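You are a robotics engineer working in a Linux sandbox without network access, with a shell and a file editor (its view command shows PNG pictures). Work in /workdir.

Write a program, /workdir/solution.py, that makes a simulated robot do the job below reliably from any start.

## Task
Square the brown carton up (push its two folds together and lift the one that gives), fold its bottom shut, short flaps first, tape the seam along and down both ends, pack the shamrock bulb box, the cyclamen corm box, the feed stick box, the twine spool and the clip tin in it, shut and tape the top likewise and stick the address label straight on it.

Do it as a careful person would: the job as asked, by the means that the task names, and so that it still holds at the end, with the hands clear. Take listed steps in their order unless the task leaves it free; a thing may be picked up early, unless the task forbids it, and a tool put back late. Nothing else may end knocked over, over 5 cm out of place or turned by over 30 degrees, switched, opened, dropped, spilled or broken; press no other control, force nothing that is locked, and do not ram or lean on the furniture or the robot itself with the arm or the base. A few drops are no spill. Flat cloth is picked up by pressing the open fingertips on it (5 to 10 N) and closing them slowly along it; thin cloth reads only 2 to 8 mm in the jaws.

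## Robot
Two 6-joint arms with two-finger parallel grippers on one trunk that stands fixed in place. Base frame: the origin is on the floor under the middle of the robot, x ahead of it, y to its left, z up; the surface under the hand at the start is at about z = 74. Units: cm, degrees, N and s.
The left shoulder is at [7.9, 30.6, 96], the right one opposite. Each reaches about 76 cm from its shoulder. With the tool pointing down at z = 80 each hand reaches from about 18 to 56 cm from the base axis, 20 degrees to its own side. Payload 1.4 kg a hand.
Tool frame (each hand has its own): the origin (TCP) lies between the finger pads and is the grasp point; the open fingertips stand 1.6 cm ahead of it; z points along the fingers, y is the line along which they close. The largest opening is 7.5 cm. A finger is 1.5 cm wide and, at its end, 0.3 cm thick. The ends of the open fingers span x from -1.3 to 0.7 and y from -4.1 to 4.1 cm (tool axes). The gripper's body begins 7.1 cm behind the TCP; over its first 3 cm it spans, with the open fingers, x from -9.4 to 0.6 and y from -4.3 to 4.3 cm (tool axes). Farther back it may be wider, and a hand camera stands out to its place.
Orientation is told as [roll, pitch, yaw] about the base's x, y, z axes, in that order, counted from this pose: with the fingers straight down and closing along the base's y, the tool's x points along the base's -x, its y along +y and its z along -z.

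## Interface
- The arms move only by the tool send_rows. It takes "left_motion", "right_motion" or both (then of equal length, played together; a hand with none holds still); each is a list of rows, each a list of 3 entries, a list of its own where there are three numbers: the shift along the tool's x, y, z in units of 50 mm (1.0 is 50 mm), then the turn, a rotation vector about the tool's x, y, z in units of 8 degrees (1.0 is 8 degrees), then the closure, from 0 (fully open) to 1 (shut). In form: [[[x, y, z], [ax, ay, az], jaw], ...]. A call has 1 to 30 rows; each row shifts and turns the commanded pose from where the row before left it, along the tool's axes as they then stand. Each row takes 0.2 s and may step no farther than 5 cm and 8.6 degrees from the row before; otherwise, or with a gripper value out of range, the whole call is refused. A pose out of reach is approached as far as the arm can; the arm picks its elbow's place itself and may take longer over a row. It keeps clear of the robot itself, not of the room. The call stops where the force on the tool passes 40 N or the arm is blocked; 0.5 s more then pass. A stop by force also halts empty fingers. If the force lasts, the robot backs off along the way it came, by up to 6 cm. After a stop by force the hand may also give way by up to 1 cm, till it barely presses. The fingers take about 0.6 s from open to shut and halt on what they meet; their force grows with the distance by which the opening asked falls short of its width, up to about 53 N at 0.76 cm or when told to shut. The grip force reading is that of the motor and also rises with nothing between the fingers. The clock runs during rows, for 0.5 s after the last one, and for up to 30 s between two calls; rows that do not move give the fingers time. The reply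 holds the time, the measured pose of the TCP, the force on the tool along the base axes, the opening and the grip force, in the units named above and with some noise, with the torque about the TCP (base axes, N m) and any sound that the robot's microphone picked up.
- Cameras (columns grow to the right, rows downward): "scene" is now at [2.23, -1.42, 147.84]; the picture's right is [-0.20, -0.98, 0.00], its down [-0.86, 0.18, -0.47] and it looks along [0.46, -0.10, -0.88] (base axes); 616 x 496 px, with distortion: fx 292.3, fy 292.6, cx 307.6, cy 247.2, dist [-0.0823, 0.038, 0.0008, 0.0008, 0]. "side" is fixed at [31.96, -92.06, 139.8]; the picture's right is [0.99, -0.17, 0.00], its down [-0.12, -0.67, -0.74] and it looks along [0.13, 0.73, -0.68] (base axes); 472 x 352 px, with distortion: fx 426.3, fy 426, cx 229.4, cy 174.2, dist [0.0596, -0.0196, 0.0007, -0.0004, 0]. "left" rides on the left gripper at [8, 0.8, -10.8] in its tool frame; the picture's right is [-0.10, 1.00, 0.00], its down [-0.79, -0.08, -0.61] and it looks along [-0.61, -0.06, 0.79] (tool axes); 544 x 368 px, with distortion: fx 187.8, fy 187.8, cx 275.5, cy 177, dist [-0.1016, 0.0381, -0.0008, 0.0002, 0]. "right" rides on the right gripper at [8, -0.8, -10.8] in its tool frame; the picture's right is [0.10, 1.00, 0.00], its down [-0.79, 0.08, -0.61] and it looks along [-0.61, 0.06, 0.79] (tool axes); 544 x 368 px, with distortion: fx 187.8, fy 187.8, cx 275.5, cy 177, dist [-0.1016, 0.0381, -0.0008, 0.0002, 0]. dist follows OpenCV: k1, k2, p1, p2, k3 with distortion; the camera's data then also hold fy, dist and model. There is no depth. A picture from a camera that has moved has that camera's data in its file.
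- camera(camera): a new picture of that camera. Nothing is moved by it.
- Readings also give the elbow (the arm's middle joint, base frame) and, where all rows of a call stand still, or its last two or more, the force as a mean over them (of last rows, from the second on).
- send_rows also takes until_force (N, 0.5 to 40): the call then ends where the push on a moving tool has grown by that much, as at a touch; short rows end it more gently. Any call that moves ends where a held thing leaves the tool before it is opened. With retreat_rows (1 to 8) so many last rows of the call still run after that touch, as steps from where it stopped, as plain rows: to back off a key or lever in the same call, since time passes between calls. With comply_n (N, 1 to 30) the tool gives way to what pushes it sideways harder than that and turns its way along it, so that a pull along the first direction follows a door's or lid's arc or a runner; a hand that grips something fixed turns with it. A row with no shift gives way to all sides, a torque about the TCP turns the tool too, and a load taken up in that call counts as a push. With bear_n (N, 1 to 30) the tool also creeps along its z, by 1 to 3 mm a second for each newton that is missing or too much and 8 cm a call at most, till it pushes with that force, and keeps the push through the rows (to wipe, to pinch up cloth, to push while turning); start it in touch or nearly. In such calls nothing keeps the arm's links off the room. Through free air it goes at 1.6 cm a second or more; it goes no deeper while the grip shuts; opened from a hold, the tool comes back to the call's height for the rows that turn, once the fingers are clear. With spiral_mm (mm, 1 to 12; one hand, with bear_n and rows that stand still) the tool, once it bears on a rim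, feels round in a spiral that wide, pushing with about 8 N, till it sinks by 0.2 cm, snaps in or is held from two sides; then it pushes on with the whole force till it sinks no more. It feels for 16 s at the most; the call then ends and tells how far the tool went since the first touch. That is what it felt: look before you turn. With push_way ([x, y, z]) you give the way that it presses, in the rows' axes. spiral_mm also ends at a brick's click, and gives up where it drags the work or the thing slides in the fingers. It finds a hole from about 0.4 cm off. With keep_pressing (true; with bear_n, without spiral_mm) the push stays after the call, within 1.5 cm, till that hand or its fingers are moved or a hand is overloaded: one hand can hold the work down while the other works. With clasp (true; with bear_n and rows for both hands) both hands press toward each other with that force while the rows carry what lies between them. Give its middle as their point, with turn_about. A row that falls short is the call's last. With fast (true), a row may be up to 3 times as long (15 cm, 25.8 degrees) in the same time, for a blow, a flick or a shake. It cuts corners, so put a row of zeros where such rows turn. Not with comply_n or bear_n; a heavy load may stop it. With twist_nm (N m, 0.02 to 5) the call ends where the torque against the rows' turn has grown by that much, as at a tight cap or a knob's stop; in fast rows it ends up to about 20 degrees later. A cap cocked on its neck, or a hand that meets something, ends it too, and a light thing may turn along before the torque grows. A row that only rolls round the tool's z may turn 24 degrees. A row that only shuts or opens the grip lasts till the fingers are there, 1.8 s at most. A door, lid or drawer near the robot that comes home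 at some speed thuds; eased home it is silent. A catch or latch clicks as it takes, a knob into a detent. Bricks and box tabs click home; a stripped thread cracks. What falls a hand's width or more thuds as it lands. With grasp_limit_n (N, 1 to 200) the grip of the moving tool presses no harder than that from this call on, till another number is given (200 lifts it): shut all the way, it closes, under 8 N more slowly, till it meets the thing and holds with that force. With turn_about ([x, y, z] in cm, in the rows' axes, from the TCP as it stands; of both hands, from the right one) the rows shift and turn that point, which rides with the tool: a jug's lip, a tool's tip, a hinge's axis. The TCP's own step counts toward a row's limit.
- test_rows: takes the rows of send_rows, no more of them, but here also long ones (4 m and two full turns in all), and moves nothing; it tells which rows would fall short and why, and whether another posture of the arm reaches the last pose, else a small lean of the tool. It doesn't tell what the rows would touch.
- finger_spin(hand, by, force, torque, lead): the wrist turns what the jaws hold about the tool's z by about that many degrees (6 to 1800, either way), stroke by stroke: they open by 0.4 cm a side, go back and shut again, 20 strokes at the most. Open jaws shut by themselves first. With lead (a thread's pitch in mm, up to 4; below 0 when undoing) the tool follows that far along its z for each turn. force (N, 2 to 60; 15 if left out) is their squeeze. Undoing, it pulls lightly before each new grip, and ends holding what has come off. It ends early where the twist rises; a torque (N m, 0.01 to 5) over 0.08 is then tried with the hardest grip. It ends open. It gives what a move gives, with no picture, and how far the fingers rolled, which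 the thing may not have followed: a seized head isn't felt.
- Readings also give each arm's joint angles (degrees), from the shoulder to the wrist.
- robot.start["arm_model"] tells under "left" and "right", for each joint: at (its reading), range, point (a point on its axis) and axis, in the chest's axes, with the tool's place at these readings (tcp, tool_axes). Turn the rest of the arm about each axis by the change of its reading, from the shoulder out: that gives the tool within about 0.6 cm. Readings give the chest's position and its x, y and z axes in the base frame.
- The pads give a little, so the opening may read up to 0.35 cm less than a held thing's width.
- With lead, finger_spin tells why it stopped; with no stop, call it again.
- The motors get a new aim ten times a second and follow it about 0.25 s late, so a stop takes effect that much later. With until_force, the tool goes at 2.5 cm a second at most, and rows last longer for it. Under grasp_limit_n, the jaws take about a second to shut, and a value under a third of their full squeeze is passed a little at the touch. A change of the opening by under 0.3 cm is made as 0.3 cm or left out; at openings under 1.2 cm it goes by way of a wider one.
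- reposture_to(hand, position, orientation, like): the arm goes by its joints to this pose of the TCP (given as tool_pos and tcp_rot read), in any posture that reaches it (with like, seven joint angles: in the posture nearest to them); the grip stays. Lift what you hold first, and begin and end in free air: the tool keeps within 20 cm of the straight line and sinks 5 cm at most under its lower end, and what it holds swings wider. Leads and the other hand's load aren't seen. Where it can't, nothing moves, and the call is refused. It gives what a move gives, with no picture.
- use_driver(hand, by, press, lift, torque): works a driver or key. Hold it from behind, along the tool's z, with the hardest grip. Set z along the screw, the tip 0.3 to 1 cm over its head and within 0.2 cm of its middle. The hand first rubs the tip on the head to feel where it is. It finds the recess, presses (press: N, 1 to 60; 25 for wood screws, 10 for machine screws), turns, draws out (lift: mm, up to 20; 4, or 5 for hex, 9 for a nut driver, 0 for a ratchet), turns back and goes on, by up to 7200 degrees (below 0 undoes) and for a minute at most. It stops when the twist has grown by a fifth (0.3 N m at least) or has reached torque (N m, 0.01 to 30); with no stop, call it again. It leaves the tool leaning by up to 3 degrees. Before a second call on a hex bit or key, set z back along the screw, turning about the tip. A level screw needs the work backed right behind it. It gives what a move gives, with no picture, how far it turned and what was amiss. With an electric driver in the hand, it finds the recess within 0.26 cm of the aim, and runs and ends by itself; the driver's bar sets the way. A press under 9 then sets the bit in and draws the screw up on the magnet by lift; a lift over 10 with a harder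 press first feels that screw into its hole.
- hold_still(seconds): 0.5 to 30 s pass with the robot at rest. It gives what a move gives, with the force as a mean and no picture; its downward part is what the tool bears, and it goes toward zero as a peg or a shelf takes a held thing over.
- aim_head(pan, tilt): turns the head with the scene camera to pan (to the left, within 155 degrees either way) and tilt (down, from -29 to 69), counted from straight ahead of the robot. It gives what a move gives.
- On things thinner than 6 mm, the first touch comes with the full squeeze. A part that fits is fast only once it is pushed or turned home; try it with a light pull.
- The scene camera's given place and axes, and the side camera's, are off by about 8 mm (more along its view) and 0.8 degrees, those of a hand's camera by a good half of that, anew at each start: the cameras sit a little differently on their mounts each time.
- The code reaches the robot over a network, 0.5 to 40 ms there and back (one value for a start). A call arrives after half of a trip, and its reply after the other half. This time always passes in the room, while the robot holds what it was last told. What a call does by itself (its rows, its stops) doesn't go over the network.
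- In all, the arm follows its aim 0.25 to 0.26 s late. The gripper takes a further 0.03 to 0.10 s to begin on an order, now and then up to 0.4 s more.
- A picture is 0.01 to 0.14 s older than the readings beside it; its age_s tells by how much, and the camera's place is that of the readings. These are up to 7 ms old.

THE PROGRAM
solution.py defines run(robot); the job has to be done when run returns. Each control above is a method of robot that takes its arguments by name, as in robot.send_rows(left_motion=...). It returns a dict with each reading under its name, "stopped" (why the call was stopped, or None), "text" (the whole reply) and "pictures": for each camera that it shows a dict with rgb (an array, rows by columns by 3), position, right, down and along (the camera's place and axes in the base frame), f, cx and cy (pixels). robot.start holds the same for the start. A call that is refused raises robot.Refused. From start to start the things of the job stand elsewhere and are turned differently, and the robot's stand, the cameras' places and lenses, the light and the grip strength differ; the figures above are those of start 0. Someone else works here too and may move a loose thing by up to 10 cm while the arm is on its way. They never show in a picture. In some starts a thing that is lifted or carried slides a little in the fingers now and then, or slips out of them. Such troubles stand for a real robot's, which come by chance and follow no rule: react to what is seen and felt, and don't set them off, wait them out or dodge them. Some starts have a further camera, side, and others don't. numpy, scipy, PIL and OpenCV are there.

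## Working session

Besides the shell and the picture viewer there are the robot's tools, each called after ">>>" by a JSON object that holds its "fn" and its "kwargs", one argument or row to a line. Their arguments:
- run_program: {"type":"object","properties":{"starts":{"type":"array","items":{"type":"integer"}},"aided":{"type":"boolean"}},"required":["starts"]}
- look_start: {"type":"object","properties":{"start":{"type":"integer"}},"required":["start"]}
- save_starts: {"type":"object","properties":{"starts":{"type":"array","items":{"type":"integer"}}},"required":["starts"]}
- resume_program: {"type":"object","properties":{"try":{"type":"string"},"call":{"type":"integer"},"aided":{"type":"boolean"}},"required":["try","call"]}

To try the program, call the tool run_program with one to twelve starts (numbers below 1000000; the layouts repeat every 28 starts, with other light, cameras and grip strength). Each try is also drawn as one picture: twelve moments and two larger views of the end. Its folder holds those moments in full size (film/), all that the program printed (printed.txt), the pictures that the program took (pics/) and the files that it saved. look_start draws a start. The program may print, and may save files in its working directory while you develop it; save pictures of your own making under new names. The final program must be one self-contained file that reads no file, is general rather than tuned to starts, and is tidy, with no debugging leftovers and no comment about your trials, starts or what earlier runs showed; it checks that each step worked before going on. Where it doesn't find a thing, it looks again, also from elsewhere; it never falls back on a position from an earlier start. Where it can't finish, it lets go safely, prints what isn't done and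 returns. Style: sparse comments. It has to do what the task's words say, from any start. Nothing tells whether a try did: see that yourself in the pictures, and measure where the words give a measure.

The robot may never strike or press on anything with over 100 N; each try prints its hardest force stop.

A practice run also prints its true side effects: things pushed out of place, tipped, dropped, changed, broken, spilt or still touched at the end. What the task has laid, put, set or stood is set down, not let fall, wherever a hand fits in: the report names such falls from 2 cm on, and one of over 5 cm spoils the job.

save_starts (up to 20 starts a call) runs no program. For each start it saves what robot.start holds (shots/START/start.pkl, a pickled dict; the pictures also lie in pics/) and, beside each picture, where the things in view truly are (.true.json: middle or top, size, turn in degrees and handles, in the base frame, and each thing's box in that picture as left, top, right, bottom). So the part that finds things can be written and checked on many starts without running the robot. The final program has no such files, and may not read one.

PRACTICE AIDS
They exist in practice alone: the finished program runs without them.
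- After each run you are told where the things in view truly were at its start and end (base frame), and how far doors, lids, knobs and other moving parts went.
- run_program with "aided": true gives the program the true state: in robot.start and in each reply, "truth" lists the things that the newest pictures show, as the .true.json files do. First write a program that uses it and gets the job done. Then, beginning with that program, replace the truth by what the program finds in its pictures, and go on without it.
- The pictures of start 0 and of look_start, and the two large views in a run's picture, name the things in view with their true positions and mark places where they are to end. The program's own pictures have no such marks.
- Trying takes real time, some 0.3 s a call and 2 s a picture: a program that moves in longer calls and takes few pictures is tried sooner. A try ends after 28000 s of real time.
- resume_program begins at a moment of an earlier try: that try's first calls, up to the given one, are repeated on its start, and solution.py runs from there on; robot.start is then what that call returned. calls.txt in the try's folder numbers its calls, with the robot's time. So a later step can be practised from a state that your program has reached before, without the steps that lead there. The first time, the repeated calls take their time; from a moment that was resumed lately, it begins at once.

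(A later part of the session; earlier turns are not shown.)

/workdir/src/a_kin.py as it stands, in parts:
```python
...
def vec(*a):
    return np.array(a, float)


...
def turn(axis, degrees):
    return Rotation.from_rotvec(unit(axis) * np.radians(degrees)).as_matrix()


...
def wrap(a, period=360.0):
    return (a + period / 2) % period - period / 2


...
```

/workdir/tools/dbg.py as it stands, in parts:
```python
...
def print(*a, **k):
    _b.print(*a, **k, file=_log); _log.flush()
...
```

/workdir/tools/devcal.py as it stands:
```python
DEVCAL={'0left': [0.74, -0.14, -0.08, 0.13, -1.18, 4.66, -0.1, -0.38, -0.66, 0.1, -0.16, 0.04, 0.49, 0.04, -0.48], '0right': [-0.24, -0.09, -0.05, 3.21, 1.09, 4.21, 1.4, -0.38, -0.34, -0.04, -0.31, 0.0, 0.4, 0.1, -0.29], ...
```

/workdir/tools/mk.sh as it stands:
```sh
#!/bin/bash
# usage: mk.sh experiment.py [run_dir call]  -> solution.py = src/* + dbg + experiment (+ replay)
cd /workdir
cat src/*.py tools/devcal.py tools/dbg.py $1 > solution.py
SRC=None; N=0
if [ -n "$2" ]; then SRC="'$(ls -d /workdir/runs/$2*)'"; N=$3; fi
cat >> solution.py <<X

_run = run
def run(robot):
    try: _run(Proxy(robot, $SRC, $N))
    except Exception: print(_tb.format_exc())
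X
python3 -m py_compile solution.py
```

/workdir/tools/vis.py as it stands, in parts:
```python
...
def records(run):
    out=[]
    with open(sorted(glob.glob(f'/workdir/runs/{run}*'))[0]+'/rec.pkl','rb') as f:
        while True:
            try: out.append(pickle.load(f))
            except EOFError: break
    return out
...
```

```bash
cd /workdir && cat > tools/labels.py <<'E'
exec(open('/workdir/tools/vis.py').read())
# label's turn and place in the carton's frame, from the label step on
for n in sys.argv[1:]:
  for d in sorted(glob.glob(f'/workdir/runs/{n}_*')):
    try: rs=records(d.split('/')[-1])
    except Exception as e: continue
    C=None; out=[]
    for i,r in enumerate(rs):
        if 'truth' not in r[2]: continue
        T={t['name']:t for t in r[2]['truth']}
        C=T.get('brown carton inside',C); L=T.get('address label')
        if L and C and L['centre'][2]>83 and i>400:
            v=((vec(*L['centre'])-C['top'])@turn(Z,-90+wrap(C['yaw']+90,180))).round(1)
            s=f"{wrap(L['yaw']-C['yaw'],90):.0f}°({v[0]},{v[1]},{v[2]})"
            if not out or out[-1][1]!=s: out.append((i,s))
    print(d.split('/')[-1],' '.join(f'#{i} {s}' for i,s in out[-6:]))
E
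python3 tools/labels.py 123 128 132
```

```text
123_start171 #539 2°(1.5,-3.9,17.4) #541 2°(0.4,-3.9,10.8) #544 2°(0.4,-4.0,10.6) #545 2°(0.3,-3.9,9.8) #547 2°(0.2,-4.0,9.7) #550 2°(0.3,-3.9,9.7)
123_start173 #510 -43°(-20.7,24.5,19.0) #511 2°(0.9,-4.6,17.8) #513 2°(-0.9,-4.0,10.6) #514 1°(-0.8,-4.1,10.6) #516 1°(-0.9,-4.1,10.3) #517 1°(-1.1,-4.1,9.7)
123_start180 
123_start181 
123_start184 #580 44°(-18.2,17.1,18.8) #581 1°(0.6,-3.9,17.5) #583 0°(-1.1,-4.2,10.5) #584 0°(-1.1,-4.3,10.5) #586 0°(-1.2,-4.2,10.4) #587 0°(-1.3,-4.3,9.7)
123_start185 #494 -45°(-17.3,17.1,19.5) #495 3°(1.1,-3.9,17.9) #497 1°(-1.1,-3.6,10.5) #500 1°(-1.2,-3.7,10.3) #501 1°(-1.2,-3.7,9.7)
123_start187 #487 -45°(-14.1,24.8,19.4) #488 2°(0.9,-4.0,17.7) #490 2°(-0.9,-3.9,10.5) #493 2°(-0.9,-3.9,10.3) #494 2°(-1.0,-3.9,9.7)
123_start188 #486 -33°(-19.6,13.7,19.4) #487 1°(1.3,-4.6,17.7) #489 2°(-0.4,-3.9,10.5) #492 2°(-0.5,-3.8,10.3) #493 2°(-0.6,-3.9,9.7)
123_start189 #515 1°(-1.7,-4.0,10.5) #516 1°(-1.6,-4.1,10.5) #517 1°(-1.8,-4.1,10.2) #518 1°(-1.8,-4.1,9.7) #519 1°(-1.8,-4.0,9.7) #523 1°(-1.8,-4.1,9.7)
123_start190 #494 1°(1.1,-4.5,17.7) #495 1°(1.2,-4.6,17.6) #496 1°(-1.2,-3.6,10.5) #497 1°(-1.2,-3.5,10.5) #499 1°(-1.2,-3.6,10.2) #500 1°(-1.2,-3.6,9.7)
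123_start194 #480 42°(-18.1,22.8,19.6) #481 1°(0.8,-4.1,17.7) #483 1°(0.0,-4.0,10.5) #485 1°(-0.1,-4.1,10.5) #486 1°(-0.1,-4.1,10.2) #487 1°(-0.2,-4.1,9.7)
123_start205 #503 40°(-22.1,18.5,19.4) #504 0°(0.6,-4.3,18.0) #506 0°(-1.1,-4.0,10.5) #507 0°(-1.1,-4.1,10.5) #509 0°(-1.3,-4.1,10.3) #510 0°(-1.3,-4.2,9.7)
128_start1007 #507 2°(1.1,-4.2,17.3) #509 3°(-0.5,-3.8,10.5) #510 2°(-0.5,-3.9,10.5) #512 2°(-0.6,-4.0,10.3) #513 2°(-0.7,-4.0,9.7) #519 2°(-0.6,-3.9,9.7)
128_start1011 #546 -43°(-7.0,22.5,19.1) #547 3°(1.4,-4.0,17.6) #549 2°(0.3,-4.3,10.9) #552 2°(0.3,-4.3,10.7) #553 2°(0.2,-4.3,9.8) #555 2°(0.2,-4.3,9.7)
128_start1038 
128_start1042 #479 -28°(-14.6,16.7,19.6) #480 0°(0.7,-5.0,17.9) #482 0°(-1.4,-3.5,10.6) #483 0°(-1.4,-3.5,10.5) #485 0°(-1.3,-3.6,10.5) #486 0°(-1.5,-3.6,9.7)
128_start1056 #555 0°(0.7,-5.1,17.6) #557 1°(-0.9,-4.0,10.5) #558 1°(-0.8,-4.1,10.5) #559 1°(-0.9,-4.0,10.5) #560 1°(-0.9,-4.0,10.3) #561 1°(-1.0,-4.0,9.7)
128_start1060 #470 28°(-21.5,20.0,19.5) #471 1°(0.6,-4.0,18.1) #473 1°(-0.1,-4.0,10.5) #474 1°(-0.1,-4.1,10.5) #476 1°(-0.1,-4.0,10.4) #477 1°(-0.3,-4.1,9.7)
128_start180 
128_start181 #575 36°(-4.0,13.5,18.7) #576 3°(1.0,-4.2,17.9) #577 3°(1.0,-4.2,17.8) #578 3°(-1.0,-3.9,11.0) #581 3°(-1.1,-3.9,10.8) #582 3°(-1.2,-3.9,9.7)
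132_start206 #511 1°(0.7,-4.7,17.7) #513 2°(-1.0,-3.6,10.5) #514 2°(-1.0,-3.7,10.5) #515 2°(-1.0,-3.8,10.5) #516 2°(-1.1,-3.7,10.4) #517 2°(-1.2,-3.8,9.7)
132_start207 #507 2°(1.1,-4.4,17.6) #509 1°(-0.6,-3.9,10.5) #510 1°(-0.6,-3.8,10.5) #512 1°(-0.6,-3.9,10.3) #513 1°(-0.8,-3.9,9.7) #519 1°(-0.7,-3.9,9.7)
132_start208 #538 -44°(-9.5,21.7,19.3) #539 2°(1.1,-4.5,17.6) #541 0°(-1.3,-4.0,10.5) #544 0°(-1.3,-4.1,10.2) #545 0°(-1.3,-4.1,9.7)
132_start209 #503 1°(1.3,-3.9,17.6) #505 1°(0.9,-4.3,11.8) #507 1°(0.8,-4.3,11.8) #508 1°(0.8,-4.3,11.9) #509 1°(0.1,-4.4,9.8) #511 1°(0.1,-4.4,9.7)
132_start210 #512 44°(-17.5,29.3,19.3) #513 2°(1.1,-3.9,17.4) #515 1°(-0.8,-3.9,10.5) #518 1°(-0.9,-3.9,10.2) #519 1°(-1.0,-3.9,9.7)
132_start211 #493 43°(-15.9,23.9,19.5) #494 1°(0.6,-4.3,17.5) #496 2°(-0.7,-3.4,10.5) #497 2°(-0.7,-3.5,10.5) #499 2°(-0.8,-3.5,10.2) #500 2°(-0.8,-3.5,9.7)
132_start212 #492 -39°(-18.5,18.0,19.4) #493 1°(0.7,-4.0,17.4) #495 0°(-0.9,-4.3,10.5) #498 0°(-0.9,-4.3,10.3) #499 0°(-1.1,-4.3,9.7)
132_start213 #480 -42°(-17.7,18.7,19.3) #481 3°(0.9,-3.6,17.6) #483 1°(-1.2,-3.9,10.5) #486 1°(-1.3,-3.9,10.3) #487 1°(-1.3,-3.9,9.7)
132_start214 #552 1°(1.1,-4.0,17.4) #554 1°(-0.5,-3.9,10.5) #555 1°(-0.5,-4.1,10.5) #556 1°(-0.6,-4.1,10.5) #557 1°(-0.6,-4.2,10.3) #558 1°(-0.7,-4.1,9.7)
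132_start215 #478 39°(-12.0,26.1,19.5) #479 1°(0.9,-4.2,17.8) #481 0°(-0.6,-3.9,10.5) #484 0°(-0.7,-3.9,10.3) #485 0°(-0.7,-3.9,9.7)
132_start216 #518 1°(1.1,-4.7,17.9) #519 1°(1.0,-4.8,17.9) #520 2°(-0.7,-3.9,10.5) #522 1°(-0.7,-4.0,10.5) #523 1°(-0.8,-4.0,10.3) #524 1°(-0.9,-3.9,9.7)
132_start217 #511 36°(-12.3,24.1,19.4) #512 1°(0.6,-4.3,17.2) #514 0°(-0.7,-4.1,10.5) #517 0°(-0.7,-4.1,10.3) #518 0°(-0.8,-4.1,9.7)
```

```bash
cd /workdir && tools/mk.sh exp/job.py && wc -l solution.py
```

```text
2881 solution.py
```

>>> {"fn": "run_program", "kwargs": {
  "starts": [230,231,232,233,234,235,236,237,238,239,240,241],
  "aided": true
}}

```text
start 230: the program ran to its end; ended at 1336 s after 502 calls; force stops 0; side effects: none; picture: runs/134_start230/film.png
truly, at the start (base frame, cm): brown carton middle [35.5, -26.9, 74.2], turned -71.0 degrees; shamrock bulb box middle [31.5, 3.8, 76.0], turned 163.0 degrees; brown carton inside top [31.2, -28.4, 82.8], turned -71.0 degrees; cyclamen corm box middle [41.5, -6.5, 76.0], turned -94.0 degrees; feed stick box middle [43.1, 2.5, 75.2], turned 167.0 degrees; twine spool middle [41.1, 12.5, 75.9], turned -65.0 degrees; clip tin middle [63.1, 8.6, 75.5], turned 84.0 degrees; address label middle [57.8, -2.8, 81.5], turned -85.0 degrees; brown carton left wall middle [34.3, -23.6, 74.9], turned to 2.0 degrees (shut 90.0, open 0.0); spider plantlet middle [44.9, 53.3, 79.8], turned 90.0 degrees; brown carton left bottom flap middle [25.8, -26.5, 74.9], turned to 0.0 degrees (shut 90.0, open 0.0); brown carton front bottom flap middle [26.6, -30.0, 74.2], turned to 0.0 degrees (shut 90.0, open 0.0); brown carton left top flap middle [42.8, -20.7, 74.9], turned to 0.0 degrees (shut 90.0, open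 0.0); brown carton front top flap middle [44.3, -23.9, 74.2], turned to 0.0 degrees (shut 90.0, open 0.0); brown carton back wall middle [41.0, -43.0, 75.2], turned to 178.0 degrees (shut 90.0, open 0.0); spider plantlet middle [51.9, 53.3, 79.8], turned 90.0 degrees
truly, at the end (base frame, cm): brown carton middle [50.0, -19.6, 79.2], turned -51.0 degrees; shamrock bulb box middle [50.3, -27.4, 76.7], turned 130.0 degrees; brown carton inside top [43.3, -25.1, 74.8], turned -51.0 degrees; cyclamen corm box middle [45.5, -31.6, 76.7], turned 129.0 degrees; feed stick box middle [42.5, -17.9, 75.9], turned -49.0 degrees; clip tin middle [41.4, -25.5, 75.8], turned 94.0 degrees; address label middle [39.4, -26.1, 84.5], turned -140.0 degrees; spider plantlet middle [44.9, 53.3, 79.8], turned 90.0 degrees; brown carton back wall middle [36.5, -30.6, 79.2], turned to 90.2 degrees (shut 90.0, open 0.0); brown carton back top flap middle [39.9, -27.9, 84.3], turned to 90.2 degrees (shut 90.0, open 0.0); spider plantlet middle [51.9, 53.3, 79.8], turned 90.0 degrees; blue vial middle [46.5, 64.0, 78.1], turned 90.0 degrees; brown carton right top flap middle [48.2, -31.2, 83.9], turned to 89.9 degrees (shut 90.0, open 0.0); brown carton right wall middle [50.9, -34.6, 79.2], turned to 89.8 degrees (shut 90.0, open 0.0); blue vial middle [52.5, 64.0, 78.1], turned 90.0 degrees; cuttings block middle [55.5, 53.5, 76.1], turned -90.0 degrees
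truly, parts that move: brown carton left wall turns from 90 (shut) to 0 (open) degrees: 2 at the start, 2 to 115.1 on the way, 89.8 at the end; brown carton left bottom flap turns from 90 (shut) to 0 (open) degrees: 0 at the start, 0 to 128.7 on the way, 89.7 at the end; brown carton front bottom flap turns from 90 (shut) to 0 (open) degrees: 0 at the start, -0.7 to 90.3 on the way, 90 at the end; brown carton left top flap turns from 90 (shut) to 0 (open) degrees: 0 at the start, 0 to 120.8 on the way, 89.9 at the end; brown carton front top flap turns from 90 (shut) to 0 (open) degrees: 0 at the start, 0 to 90.3 on the way, 90.2 at the end; brown carton back wall turns from 90 (shut) to 0 (open) degrees: 178 at the start, 45 to 178 on the way, 90.2 at the end; brown carton back bottom flap turns from 90 (shut) to 0 (open) degrees: 0 at the start, 0 to 90.3 on the way, 90 at the end; brown carton back top flap turns from 90 (shut) to 0 (open) degrees: 0 at the start, -1.5 to 90.3 on the way, 90.2 at the end

start 231: the program ran to its end; ended at 1440 s after 547 calls; force stops 0; side effects: none; picture: runs/134_start231/film.png
truly, at the start (base frame, cm): shamrock bulb box middle [40.9, 22.1, 76.0], turned 21.0 degrees; brown carton inside top [50.0, -16.5, 82.8], turned -90.0 degrees; cyclamen corm box middle [51.5, 3.5, 76.0], turned -94.0 degrees; feed stick box middle [41.7, 5.8, 75.2], turned -128.0 degrees; twine spool middle [51.0, 23.6, 75.9], turned 97.0 degrees; clip tin middle [63.5, 24.3, 75.5], turned 62.0 degrees; address label middle [64.0, 4.0, 81.5], turned -90.0 degrees; brown carton left bottom flap middle [45.5, -13.0, 74.9], turned to 0.0 degrees (shut 90.0, open 0.0); brown carton front bottom flap middle [45.1, -16.5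, 74.2], turned to 0.0 degrees (shut 90.0, open 0.0); brown carton left wall middle [54.5, -13.0, 74.9], turned to 2.0 degrees (shut 90.0, open 0.0); brown carton back bottom flap middle [45.1, -33.5, 75.2], turned to 0.0 degrees (shut 90.0, open 0.0); spider plantlet middle [54.8, 63.3, 79.8], turned 90.0 degrees; brown carton back wall middle [54.5, -33.5, 75.2], turned to 178.0 degrees (shut 90.0, open 0.0); brown carton left top flap middle [63.5, -13.0, 74.9], turned to 0.0 degrees (shut 90.0, open 0.0); brown carton front top flap middle [63.9, -16.5, 74.2], turned to 0.0 degrees (shut 90.0, open 0.0); spider plantlet middle [61.8, 63.3, 79.8], turned 90.0 degrees
truly, at the end (base frame, cm): brown carton inside top [44.0, -18.9, 74.8], turned -42.0 degrees; cyclamen corm box middle [47.1, -24.9, 76.7], turned 140.0 degrees; twine spool middle [38.0, -14.9, 76.6], turned -106.0 degrees; clip tin middle [42.8, -19.7, 75.8], turned 80.0 degrees; address label middle [41.2, -21.6, 84.5], turned -132.0 degrees; brown carton back wall middle [38.2, -25.4, 79.2], turned to 90.0 degrees (shut 90.0, open 0.0); brown carton back top flap middle [41.1, -22.2, 84.3], turned to 90.2 degrees (shut 90.0, open 0.0); spider plantlet middle [54.8, 63.3, 79.8], turned 90.0 degrees; brown carton right top flap middle [49.9, -24.2, 83.9], turned to 90.0 degrees (shut 90.0, open 0.0); red tape gun middle [55.7, -59.5, 76.9], turned 9.0 degrees; brown carton back bottom flap middle [41.1, -22.2, 74.2], turned to 90.0 degrees (shut 90.0, open 0.0); brown carton left top flap middle [38.1, -13.7, 83.9], turned to 90.0 degrees (shut 90.0, open 0.0)
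truly, parts that move: brown carton left bottom flap turns from 90 (shut) to 0 (open) degrees: 0 at the start, 0 to 133.6 on the way, 89.7 at the end; brown carton front bottom flap turns from 90 (shut) to 0 (open) degrees: 0 at the start, -0.3 to 90.3 on the way, 90 at the end; brown carton left wall turns from 90 (shut) to 0 (open) degrees: 2 at the start, 2 to 135 on the way, 90 at the end; brown carton back bottom flap turns from 90 (shut) to 0 (open) degrees: 0 at the start, -0.1 to 90.3 on the way, 90 at the end; brown carton back wall turns from 90 (shut) to 0 (open) degrees: 178 at the start, 45 to 178 on the way, 90 at the end; brown carton left top flap turns from 90 (shut) to 0 (open) degrees: 0 at the start, 0 to 127.8 on the way, 90 at the end; brown carton front top flap turns from 90 (shut) to 0 (open) degrees: 0 at the start, -1.1 to 90.3 on the way, 90.2 at the end; brown carton back top flap turns from 90 (shut) to 0 (open) degrees: 0 at the start, -1 to 90.3 on the way, 90.2 at the end

start 232: the program ran to its end; ended at 1457 s after 559 calls; force stops 0; side effects: none; picture: runs/134_start232/film.png
truly, at the start (base frame, cm): brown carton middle [48.2, -15.7, 74.2], turned -67.0 degrees; shamrock bulb box middle [43.4, 31.4, 76.0], turned -11.0 degrees; brown carton inside top [44.1, -17.4, 82.8], turned -67.0 degrees; cyclamen corm box middle [36.6, 17.3, 76.0], turned 165.0 degrees; feed stick box middle [36.3, 4.6, 75.2], turned 81.0 degrees; twine spool middle [50.9, 8.7, 75.9], turned 70.0 degrees; clip tin middle [54.5, 25.5, 75.5], turned -22.0 degrees; address label middle [60.2, 8.6, 81.5], turned -95.0 degrees; brown carton left bottom flap middle [38.5, -16.0, 74.9], turned to 0.0 degrees (shut 90.0, open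 0.0); brown carton front bottom flap middle [39.6, -19.4, 74.2], turned to 0.0 degrees (shut 90.0, open 0.0); brown carton left wall middle [46.8, -12.5, 74.9], turned to 2.0 degrees (shut 90.0, open 0.0); brown carton left top flap middle [55.1, -9.0, 74.9], turned to 0.0 degrees (shut 90.0, open 0.0); brown carton front top flap middle [56.8, -12.1, 74.2], turned to 0.0 degrees (shut 90.0, open 0.0); brown carton back bottom flap middle [46.2, -35.0, 75.2], turned to 0.0 degrees (shut 90.0, open 0.0); brown carton back wall middle [54.8, -31.4, 75.2], turned to 178.0 degrees (shut 90.0, open 0.0); spider plantlet middle [49.9, 68.3, 79.8], turned 90.0 degrees
truly, at the end (base frame, cm): shamrock bulb box middle [48.5, -21.0, 76.7], turned -43.0 degrees; brown carton inside top [41.7, -19.6, 74.8], turned -42.0 degrees; cyclamen corm box middle [44.6, -26.0, 76.7], turned -41.0 degrees; feed stick box middle [39.7, -12.5, 75.9], turned -38.0 degrees; twine spool middle [35.3, -17.0, 76.6], turned -153.0 degrees; clip tin middle [40.2, -20.7, 75.8], turned 50.0 degrees; address label middle [38.6, -22.0, 84.5], turned -130.0 degrees; brown carton back wall middle [36.0, -26.1, 79.2], turned to 90.3 degrees (shut 90.0, open 0.0); brown carton back top flap middle [38.9, -22.9, 84.3], turned to 90.2 degrees (shut 90.0, open 0.0); red tape gun middle [51.9, -51.6, 76.9], turned -10.0 degrees; brown carton right top flap middle [47.6, -24.9, 83.9], turned to 89.9 degrees (shut 90.0, open 0.0); spider plantlet middle [49.9, 68.3, 79.8], turned 90.0 degrees; brown carton back bottom flap middle [38.9, -22.9, 74.2], turned to 90.0 degrees (shut 90.0, open 0.0); brown carton left top flap middle [35.9, -14.4, 83.9], turned to 89.9 degrees (shut 90.0, open 0.0); brown carton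 front top flap middle [44.6, -16.4, 84.3], turned to 89.4 degrees (shut 90.0, open 0.0); brown carton right bottom flap middle [47.6, -24.9, 74.5], turned to 89.7 degrees (shut 90.0, open 0.0)
truly, parts that move: brown carton left bottom flap turns from 90 (shut) to 0 (open) degrees: 0 at the start, 0 to 128.7 on the way, 89.7 at the end; brown carton front bottom flap turns from 90 (shut) to 0 (open) degrees: 0 at the start, -0.7 to 90.3 on the way, 90 at the end; brown carton left wall turns from 90 (shut) to 0 (open) degrees: 2 at the start, 2 to 135 on the way, 89.7 at the end; brown carton left top flap turns from 90 (shut) to 0 (open) degrees: 0 at the start, 0 to 127.3 on the way, 89.9 at the end; brown carton front top flap turns from 90 (shut) to 0 (open) degrees: 0 at the start, 0 to 90.3 on the way, 89.4 at the end; brown carton back bottom flap turns from 90 (shut) to 0 (open) degrees: 0 at the start, -0.1 to 90.3 on the way, 90 at the end; brown carton back wall turns from 90 (shut) to 0 (open) degrees: 178 at the start, 45 to 178 on the way, 90.3 at the end; brown carton right bottom flap turns from 90 (shut) to 0 (open) degrees: -0 at the start, -0 to 129.9 on the way, 89.7 at the end

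start 233: the program ran to its end; ended at 1474 s after 575 calls; force stops 0; side effects: none; picture: runs/134_start233/film.png
truly, at the start (base frame, cm): brown carton middle [37.0, -19.0, 74.2], turned -73.0 degrees; shamrock bulb box middle [37.9, 1.1, 76.0], turned 152.0 degrees; brown carton inside top [32.7, -20.3, 82.8], turned -73.0 degrees; cyclamen corm box middle [30.2, 27.9, 76.0], turned -170.0 degrees; feed stick box middle [41.3, 13.0, 75.2], turned 34.0 degrees; twine spool middle [52.2, 25.0, 75.9], turned -69.0 degrees; clip tin middle [62.5, 21.8, 75.5], turned 86.0 degrees; address label middle [53.4, 9.4, 81.5], turned -98.0 degrees; brown carton left wall middle [36.0, -15.7, 74.9], turned to 2.0 degrees (shut 90.0, open 0.0); brown carton left bottom flap middle [27.4, -18.2, 74.9], turned to 0.0 degrees (shut 90.0, open 0.0); brown carton front bottom flap middle [28.0, -21.7, 74.2], turned to 0.0 degrees (shut 90.0, open 0.0); brown carton left top flap middle [44.6, -13.1, 74.9], turned to 0.0 degrees (shut 90.0, open 0.0); brown carton front top flap middle [46.0, -16.4, 74.2], turned to 0.0 degrees (shut 90.0, open 0.0); spider plantlet middle [44.9, 63.3, 79.8], turned 90.0 degrees; spider plantlet middle [51.9, 63.3, 79.8], turned 90.0 degrees; brown carton back wall middle [41.8, -35.3, 75.2], turned to 178.0 degrees (shut 90.0, open 0.0)
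truly, at the end (base frame, cm): brown carton middle [49.2, -12.4, 79.2], turned -49.0 degrees; shamrock bulb box middle [49.6, -20.0, 76.7], turned 132.0 degrees; brown carton inside top [42.7, -18.1, 74.8], turned -49.0 degrees; feed stick box middle [41.3, -10.7, 76.8], turned -46.0 degrees; twine spool middle [41.0, -18.7, 76.2], turned 66.0 degrees; clip tin middle [36.3, -14.3, 76.2], turned 138.0 degrees; address label middle [39.0, -19.9, 84.5], turned -138.0 degrees; spider plantlet middle [44.9, 63.3, 79.8], turned 90.0 degrees; red tape gun middle [49.9, -54.9, 76.9], turned 6.0 degrees; brown carton back wall middle [36.2, -23.9, 79.2], turned to 90.2 degrees (shut 90.0, open 0.0); spider plantlet middle [51.9, 63.3, 79.8], turned 90.0 degrees; brown carton back top flap middle [39.4, -21.0, 84.3], turned to 90.2 degrees (shut 90.0, open 0.0); brown carton right top flap middle [47.9, -24.1, 83.9], turned to 90.0 degrees (shut 90.0, open 0.0); brown carton right wall middle [50.7, -27.3, 79.2], turned to 89.8 degrees (shut 90.0, open 0.0); cuttings block middle [55.5, 63.5, 76.1], turned -90.0 degrees; purple cutting middle [59.0, 63.8, 79.8], turned 90.0 degrees
truly, parts that move: brown carton left wall turns from 90 (shut) to 0 (open) degrees: 2 at the start, 2 to 135 on the way, 89.8 at the end; brown carton left bottom flap turns from 90 (shut) to 0 (open) degrees: 0 at the start, 0 to 129.3 on the way, 89.7 at the end; brown carton front bottom flap turns from 90 (shut) to 0 (open) degrees: 0 at the start, -0.3 to 90.3 on the way, 90 at the end; brown carton left top flap turns from 90 (shut) to 0 (open) degrees: 0 at the start, 0 to 124.5 on the way, 90 at the end; brown carton front top flap turns from 90 (shut) to 0 (open) degrees: 0 at the start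, -0.2 to 90.3 on the way, 90.2 at the end; brown carton back wall turns from 90 (shut) to 0 (open) degrees: 178 at the start, 45 to 178 on the way, 90.2 at the end; brown carton back bottom flap turns from 90 (shut) to 0 (open) degrees: 0 at the start, 0 to 90.3 on the way, 90 at the end; brown carton back top flap turns from 90 (shut) to 0 (open) degrees: 0 at the start, -0.7 to 90.3 on the way, 90.2 at the end

start 234: the program ran to its end; ended at 1406 s after 530 calls; force stops 0; side effects: none; picture: runs/134_start234/film.png
truly, at the start (base frame, cm): shamrock bulb box middle [28.7, -3.9, 76.0], turned -74.0 degrees; brown carton inside top [41.5, -21.9, 82.8], turned -115.0 degrees; cyclamen corm box middle [45.5, -0.8, 76.0], turned -97.0 degrees; feed stick box middle [45.0, 13.6, 75.2], turned -137.0 degrees; twine spool middle [31.5, 12.3, 75.9], turned 20.0 degrees; clip tin middle [36.5, -0.5, 75.5], turned -180.0 degrees; address label middle [54.1, -1.2, 81.5], turned -84.0 degrees; brown carton left bottom flap middle [38.8, -16.8, 74.9], turned to 0.0 degrees (shut 90.0, open 0.0); brown carton front bottom flap middle [37.0, -19.8, 74.2], turned to 0.0 degrees (shut 90.0, open 0.0); brown carton left wall middle [47.0, -20.6, 74.9], turned to 2.0 degrees (shut 90.0, open 0.0); brown carton back bottom flap middle [29.9, -35.3, 75.2], turned to 0.0 degrees (shut 90.0, open 0.0); brown carton right bottom flap middle [28.8, -38.6, 74.5], turned to -0.0 degrees (shut 90.0, open 0.0); brown carton back wall middle [38.5, -39.2, 75.2], turned to 178.0 degrees (shut 90.0, open 0.0); brown carton left top flap middle [55.2, -24.3, 74.9], turned to 0.0 degrees (shut 90.0, open 0.0); brown carton front top flap middle [54.1, -27.7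, 74.2], turned to 0.0 degrees (shut 90.0, open 0.0); brown carton right wall middle [37.0, -42.4, 74.5], turned to 2.0 degrees (shut 90.0, open 0.0)
truly, at the end (base frame, cm): brown carton middle [49.3, -19.3, 79.2], turned -50.0 degrees; shamrock bulb box middle [49.2, -27.3, 76.7], turned -49.0 degrees; brown carton inside top [42.7, -24.9, 74.8], turned -50.0 degrees; cyclamen corm box middle [44.8, -31.8, 76.7], turned 132.0 degrees; feed stick box middle [41.2, -17.8, 75.9], turned -46.0 degrees; twine spool middle [36.0, -20.9, 76.6], turned 91.0 degrees; clip tin middle [40.4, -25.6, 75.8], turned -69.0 degrees; address label middle [39.3, -26.2, 84.5], turned -137.0 degrees; spider plantlet middle [44.9, 58.3, 79.8], turned 90.0 degrees; brown carton back wall middle [36.0, -30.5, 79.2], turned to 89.9 degrees (shut 90.0, open 0.0); brown carton back top flap middle [39.3, -27.7, 84.3], turned to 90.2 degrees (shut 90.0, open 0.0); spider plantlet middle [51.9, 58.3, 79.8], turned 90.0 degrees; red tape gun middle [43.2, -67.2, 76.9], turned 5.0 degrees; brown carton right top flap middle [47.8, -30.9, 83.9], turned to 90.0 degrees (shut 90.0, open 0.0); blue vial middle [46.5, 69.0, 78.1], turned 90.0 degrees; brown carton right wall middle [50.5, -34.2, 79.2], turned to 90.1 degrees (shut 90.0, open 0.0)
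truly, parts that move: brown carton left bottom flap turns from 90 (shut) to 0 (open) degrees: 0 at the start, 0 to 132.7 on the way, 89.7 at the end; brown carton front bottom flap turns from 90 (shut) to 0 (open) degrees: 0 at the start, 0 to 90.3 on the way, 90 at the end; brown carton left wall turns from 90 (shut) to 0 (open) degrees: 2 at the start, 2 to 112.5 on the way, 90.1 at the end; brown carton back bottom flap turns from 90 (shut) to 0 (open) degrees: 0 at the start, -0.3 to 90.3 on the way, 90 at the end; brown carton right bottom flap turns from 90 (shut) to 0 (open) degrees: -0 at the start, -0 to 130.8 on the way, 89.7 at the end; brown carton back wall turns from 90 (shut) to 0 (open) degrees: 178 at the start, 45 to 178 on the way, 89.9 at the end; brown carton left top flap turns from 90 (shut) to 0 (open) degrees: 0 at the start, 0 to 124.4 on the way, 89.9 at the end; brown carton front top flap turns from 90 (shut) to 0 (open) degrees: 0 at the start, 0 to 90.3 on the way, 90.2 at the end

start 235: the program ran to its end; ended at 1421 s after 538 calls; force stops 0; side effects: none; picture: runs/134_start235/film.png
truly, at the start (base frame, cm): brown carton middle [46.9, -20.2, 74.2], turned -79.0 degrees; shamrock bulb box middle [37.0, -0.4, 76.0], turned 172.0 degrees; brown carton inside top [42.5, -21.1, 82.8], turned -79.0 degrees; cyclamen corm box middle [43.5, 8.4, 76.0], turned -118.0 degrees; feed stick box middle [47.8, 24.8, 75.2], turned 171.0 degrees; twine spool middle [36.7, 19.1, 75.9], turned 98.0 degrees; clip tin middle [59.3, 20.2, 75.5], turned -136.0 degrees; address label middle [53.1, 8.0, 81.5], turned -84.0 degrees; brown carton left bottom flap middle [37.4, -18.5, 74.9], turned to 0.0 degrees (shut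 90.0, open 0.0); brown carton front bottom flap middle [37.7, -22.0, 74.2], turned to 0.0 degrees (shut 90.0, open 0.0); brown carton left wall middle [46.2, -16.8, 74.9], turned to 2.0 degrees (shut 90.0, open 0.0); spider plantlet middle [49.8, 63.3, 79.8], turned 90.0 degrees; brown carton back bottom flap middle [41.0, -38.7, 75.2], turned to 0.0 degrees (shut 90.0, open 0.0); spider plantlet middle [56.8, 63.3, 79.8], turned 90.0 degrees; brown carton left top flap middle [55.1, -15.0, 74.9], turned to 0.0 degrees (shut 90.0, open 0.0); brown carton front top flap middle [56.1, -18.4, 74.2], turned to 0.0 degrees (shut 90.0, open 0.0)
truly, at the end (base frame, cm): shamrock bulb box middle [48.7, -19.9, 76.7], turned 137.0 degrees; brown carton inside top [41.9, -18.4, 74.8], turned -43.0 degrees; cyclamen corm box middle [44.8, -24.9, 76.7], turned -42.0 degrees; feed stick box middle [39.2, -11.2, 75.9], turned -45.0 degrees; twine spool middle [34.9, -15.1, 76.6], turned -146.0 degrees; clip tin middle [40.2, -19.3, 75.8], turned -81.0 degrees; address label middle [38.4, -20.5, 84.5], turned -132.0 degrees; brown carton back wall middle [36.0, -24.7, 79.2], turned to 90.3 degrees (shut 90.0, open 0.0); spider plantlet middle [49.8, 63.3, 79.8], turned 90.0 degrees; brown carton back top flap middle [38.9, -21.6, 84.3], turned to 90.2 degrees (shut 90.0, open 0.0); red tape gun middle [50.7, -56.3, 76.9], turned 12.0 degrees; brown carton right top flap middle [47.6, -23.8, 83.9], turned to 90.0 degrees (shut 90.0, open 0.0); spider plantlet middle [56.8, 63.3, 79.8], turned 90.0 degrees; brown carton back bottom flap middle [38.9, -21.6, 74.2], turned to 90.0 degrees (shut 90.0, open 0.0); brown carton left top flap middle [36.2, -13.0, 83.9], turned to 90.0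 degrees (shut 90.0, open 0.0)
truly, parts that move: brown carton left bottom flap turns from 90 (shut) to 0 (open) degrees: 0 at the start, 0 to 130 on the way, 89.7 at the end; brown carton front bottom flap turns from 90 (shut) to 0 (open) degrees: 0 at the start, -0.8 to 90.3 on the way, 90 at the end; brown carton left wall turns from 90 (shut) to 0 (open) degrees: 2 at the start, 2 to 135 on the way, 89.7 at the end; brown carton back bottom flap turns from 90 (shut) to 0 (open) degrees: 0 at the start, 0 to 90.3 on the way, 90 at the end; brown carton left top flap turns from 90 (shut) to 0 (open) degrees: 0 at the start, 0 to 127.8 on the way, 90 at the end; brown carton front top flap turns from 90 (shut) to 0 (open) degrees: 0 at the start, 0 to 90.3 on the way, 90.2 at the end; brown carton right bottom flap turns from 90 (shut) to 0 (open) degrees: -0 at the start, -0 to 127.8 on the way, 89.7 at the end; brown carton back wall turns from 90 (shut) to 0 (open) degrees: 178 at the start, 45 to 178 on the way, 90.3 at the end

start 236: the program ran to its end; ended at 1474 s after 555 calls; force stops 0; side effects: none; picture: runs/134_start236/film.png
truly, at the start (base frame, cm): brown carton middle [48.8, -24.5, 74.2], turned -89.0 degrees; shamrock bulb box middle [43.8, -1.5, 76.0], turned -69.0 degrees; brown carton inside top [44.3, -24.6, 82.8], turned -89.0 degrees; cyclamen corm box middle [52.9, -3.2, 76.0], turned -85.0 degrees; feed stick box middle [44.7, 16.2, 75.2], turned -8.0 degrees; twine spool middle [55.8, 20.2, 75.9], turned 106.0 degrees; clip tin middle [43.0, 7.8, 75.5], turned -4.0 degrees; address label middle [62.0, 4.5, 81.5], turned -87.0 degrees; brown carton left bottom flap middle [39.7, -21.1, 74.9], turned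 to 0.0 degrees (shut 90.0, open 0.0); brown carton front bottom flap middle [39.4, -24.6, 74.2], turned to 0.0 degrees (shut 90.0, open 0.0); brown carton left wall middle [48.7, -21.0, 74.9], turned to 2.0 degrees (shut 90.0, open 0.0); brown carton left top flap middle [57.7, -20.9, 74.9], turned to 0.0 degrees (shut 90.0, open 0.0); brown carton back bottom flap middle [39.6, -41.6, 75.2], turned to 0.0 degrees (shut 90.0, open 0.0); brown carton front top flap middle [58.2, -24.4, 74.2], turned to 0.0 degrees (shut 90.0, open 0.0); brown carton back wall middle [49.0, -41.5, 75.2], turned to 178.0 degrees (shut 90.0, open 0.0); spider plantlet middle [54.9, 58.3, 79.8], turned 90.0 degrees
truly, at the end (base frame, cm): brown carton middle [50.2, -11.8, 79.2], turned -42.0 degrees; shamrock bulb box middle [51.0, -19.2, 76.7], turned -40.0 degrees; brown carton inside top [44.5, -18.3, 74.8], turned -42.0 degrees; cyclamen corm box middle [47.5, -24.6, 76.7], turned 141.0 degrees; feed stick box middle [42.8, -10.9, 75.9], turned 138.0 degrees; twine spool middle [42.7, -19.1, 76.2], turned -140.0 degrees; clip tin middle [38.2, -15.0, 76.2], turned -28.0 degrees; address label middle [41.1, -20.9, 84.5], turned -130.0 degrees; brown carton back wall middle [38.7, -24.8, 79.2], turned to 90.0 degrees (shut 90.0, open 0.0); spider plantlet middle [54.9, 58.3, 79.8], turned 90.0 degrees; brown carton back top flap middle [41.5, -21.6, 84.3], turned to 90.2 degrees (shut 90.0, open 0.0); brown carton right top flap middle [50.3, -23.5, 83.9], turned to 90.0 degrees (shut 90.0, open 0.0); spider plantlet middle [61.9, 58.3, 79.8], turned 90.0 degrees; blue vial middle [56.5, 69.0, 78.1], turned 90.0 degrees; brown carton back bottom flap middle [41.5, -21.6, 74.2],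 turned to 90.0 degrees (shut 90.0, open 0.0); brown carton left top flap middle [38.5, -13.1, 83.9], turned to 90.0 degrees (shut 90.0, open 0.0)
truly, parts that move: brown carton left bottom flap turns from 90 (shut) to 0 (open) degrees: 0 at the start, 0 to 131.1 on the way, 89.7 at the end; brown carton front bottom flap turns from 90 (shut) to 0 (open) degrees: 0 at the start, -0.7 to 90.3 on the way, 90 at the end; brown carton left wall turns from 90 (shut) to 0 (open) degrees: 2 at the start, 2 to 135 on the way, 90 at the end; brown carton left top flap turns from 90 (shut) to 0 (open) degrees: 0 at the start, 0 to 127.2 on the way, 90 at the end; brown carton back bottom flap turns from 90 (shut) to 0 (open) degrees: 0 at the start, 0 to 90.3 on the way, 90 at the end; brown carton front top flap turns from 90 (shut) to 0 (open) degrees: 0 at the start, 0 to 90.3 on the way, 90.2 at the end; brown carton back wall turns from 90 (shut) to 0 (open) degrees: 178 at the start, 45 to 178 on the way, 90 at the end; brown carton back top flap turns from 90 (shut) to 0 (open) degrees: 0 at the start, -4.3 to 90.3 on the way, 90.2 at the end

start 237: the program ran to its end; ended at 1423 s after 533 calls; force stops 0; side effects: none; picture: runs/134_start237/film.png
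truly, at the start (base frame, cm): brown carton middle [54.6, -28.4, 74.2], turned -100.0 degrees; shamrock bulb box middle [43.9, -8.2, 76.0], turned -149.0 degrees; brown carton inside top [50.2, -27.6, 82.8], turned -100.0 degrees; cyclamen corm box middle [67.8, 10.3, 76.0], turned -106.0 degrees; feed stick box middle [56.5, 16.1, 75.2], turned -157.0 degrees; twine spool middle [38.8, 0.6, 75.9], turned 63.0 degrees; clip tin middle [47.2, 6.9, 75.5], turned 53.0 degrees; address label middle [59.0, -6.0, 81.5], turned -90.0 degrees; spider plantlet middle [49.9, 53.3, 79.8], turned 90.0 degrees; brown carton left bottom flap middle [46.4, -23.4, 74.9], turned to 0.0 degrees (shut 90.0, open 0.0); brown carton front bottom flap middle [45.4, -26.8, 74.2], turned to 0.0 degrees (shut 90.0, open 0.0); spider plantlet middle [56.9, 53.3, 79.8], turned 90.0 degrees; blue vial middle [51.5, 64.0, 78.1], turned 90.0 degrees; brown carton back bottom flap middle [42.4, -43.5, 75.2], turned to 0.0 degrees (shut 90.0, open 0.0); brown carton left wall middle [55.2, -24.9, 74.9], turned to 2.0 degrees (shut 90.0, open 0.0); cuttings block middle [60.5, 53.5, 76.1], turned -90.0 degrees
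truly, at the end (base frame, cm): brown carton middle [47.6, -13.5, 79.2], turned -45.0 degrees; shamrock bulb box middle [48.6, -21.4, 76.7], turned 137.0 degrees; brown carton inside top [41.5, -19.6, 74.8], turned -45.0 degrees; cyclamen corm box middle [44.4, -25.9, 76.7], turned 135.0 degrees; feed stick box middle [39.8, -12.2, 75.9], turned -45.0 degrees; twine spool middle [34.6, -15.8, 76.6], turned -63.0 degrees; clip tin middle [39.7, -20.5, 75.8], turned 147.0 degrees; address label middle [38.6, -22.8, 84.5], turned -134.0 degrees; spider plantlet middle [49.9, 53.3, 79.8], turned 90.0 degrees; brown carton back wall middle [35.3, -25.8, 79.2], turned to 90.2 degrees (shut 90.0, open 0.0); brown carton back top flap middle [38.4, -22.7, 84.3], turned to 90.2 degrees (shut 90.0, open 0.0); spider plantlet middle [56.9, 53.3, 79.8], turned 90.0 degrees; blue vial middle [51.5, 64.0, 78.1], turned 90.0 degrees; brown carton right top flap middle [47.0, -25.3, 83.9], turned to 90.0 degrees (shut 90.0, open 0.0); brown carton right wall middle [50.0, -28.3, 79.2], turned to 89.8 degrees (shut 90.0, open 0.0); red tape gun middle [51.4, -69.7, 76.9], turned 9.0 degrees
truly, parts that move: brown carton left bottom flap turns from 90 (shut) to 0 (open) degrees: 0 at the start, 0 to 127.8 on the way, 89.7 at the end; brown carton front bottom flap turns from 90 (shut) to 0 (open) degrees: 0 at the start, -0.2 to 90.3 on the way, 90 at the end; brown carton back bottom flap turns from 90 (shut) to 0 (open) degrees: 0 at the start, 0 to 90.3 on the way, 90 at the end; brown carton left wall turns from 90 (shut) to 0 (open) degrees: 2 at the start, 2 to 135 on the way, 89.8 at the end; brown carton right bottom flap turns from 90 (shut) to 0 (open) degrees: -0 at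 the start, -0 to 128.7 on the way, 89.7 at the end; brown carton back wall turns from 90 (shut) to 0 (open) degrees: 178 at the start, 45 to 178 on the way, 90.2 at the end; brown carton back top flap turns from 90 (shut) to 0 (open) degrees: 0 at the start, -2.3 to 90.3 on the way, 90.2 at the end; brown carton left top flap turns from 90 (shut) to 0 (open) degrees: 0 at the start, 0 to 126.7 on the way, 90 at the end

start 238: the program ran to its end; ended at 1431 s after 540 calls; force stops 0; side effects: none; picture: runs/134_start238/film.png
truly, at the start (base frame, cm): brown carton middle [49.5, -6.5, 74.2], turned -90.0 degrees; shamrock bulb box middle [45.3, 34.2, 76.0], turned -69.0 degrees; brown carton inside top [45.0, -6.5, 82.8], turned -90.0 degrees; cyclamen corm box middle [38.9, 14.9, 76.0], turned 86.0 degrees; feed stick box middle [48.8, 15.8, 75.2], turned -148.0 degrees; twine spool middle [67.1, 26.5, 75.9], turned -1.0 degrees; clip tin middle [36.1, 30.4, 75.5], turned 97.0 degrees; address label middle [59.0, 14.0, 81.5], turned -90.0 degrees; brown carton front bottom flap middle [40.1, -6.5, 74.2], turned to 0.0 degrees (shut 90.0, open 0.0); brown carton left bottom flap middle [40.5, -3.0, 74.9], turned to 0.0 degrees (shut 90.0, open 0.0); brown carton back bottom flap middle [40.1, -23.5, 75.2], turned to 0.0 degrees (shut 90.0, open 0.0); brown carton left wall middle [49.5, -3.0, 74.9], turned to 2.0 degrees (shut 90.0, open 0.0); brown carton back wall middle [49.5, -23.5, 75.2], turned to 178.0 degrees (shut 90.0, open 0.0); brown carton left top flap middle [58.5, -3.0, 74.9], turned to 0.0 degrees (shut 90.0, open 0.0); brown carton front top flap middle [58.9, -6.5, 74.2], turned to 0.0 degrees (shut 90.0,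 open 0.0); brown carton back top flap middle [58.9, -23.5, 75.2], turned to 0.0 degrees (shut 90.0, open 0.0)
truly, at the end (base frame, cm): brown carton middle [49.2, -11.7, 79.2], turned -42.0 degrees; shamrock bulb box middle [50.3, -19.7, 76.7], turned 140.0 degrees; brown carton inside top [43.4, -18.2, 74.8], turned -42.0 degrees; cyclamen corm box middle [46.7, -24.8, 76.7], turned -40.0 degrees; feed stick box middle [41.0, -10.4, 75.9], turned -42.0 degrees; twine spool middle [41.7, -19.0, 76.2], turned 59.0 degrees; clip tin middle [36.5, -14.9, 76.2], turned -105.0 degrees; address label middle [40.1, -20.5, 84.5], turned -130.0 degrees; brown carton back wall middle [37.6, -24.7, 79.2], turned to 90.0 degrees (shut 90.0, open 0.0); brown carton back top flap middle [40.5, -21.5, 84.3], turned to 89.7 degrees (shut 90.0, open 0.0); red tape gun middle [51.1, -49.6, 76.9], turned 9.0 degrees; brown carton right top flap middle [49.3, -23.4, 83.9], turned to 89.9 degrees (shut 90.0, open 0.0); spider plantlet middle [49.9, 73.3, 79.8], turned 90.0 degrees; brown carton back bottom flap middle [40.5, -21.5, 74.2], turned to 90.0 degrees (shut 90.0, open 0.0); brown carton left top flap middle [37.5, -13.0, 83.9], turned to 89.9 degrees (shut 90.0, open 0.0)
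truly, parts that move: brown carton front bottom flap turns from 90 (shut) to 0 (open) degrees: 0 at the start, -0.8 to 90.3 on the way, 90 at the end; brown carton left bottom flap turns from 90 (shut) to 0 (open) degrees: 0 at the start, 0 to 129.4 on the way, 89.7 at the end; brown carton back bottom flap turns from 90 (shut) to 0 (open) degrees: 0 at the start, -1.1 to 90.3 on the way, 90 at the end; brown carton left wall turns from 90 (shut) to 0 (open) degrees: 2 at the start, 2 to 135 on the way, 90 at the end; brown carton back wall turns from 90 (shut) to 0 (open) degrees: 178 at the start, 45 to 178 on the way, 90 at the end; brown carton left top flap turns from 90 (shut) to 0 (open) degrees: 0 at the start, 0 to 126.4 on the way, 89.9 at the end; brown carton front top flap turns from 90 (shut) to 0 (open) degrees: 0 at the start, 0 to 90.3 on the way, 90.2 at the end; brown carton back top flap turns from 90 (shut) to 0 (open) degrees: 0 at the start, -1.4 to 89.8 on the way, 89.7 at the end

start 239: the program ran to its end; ended at 1533 s after 573 calls; force stops 0; side effects: none; picture: runs/134_start239/film.png
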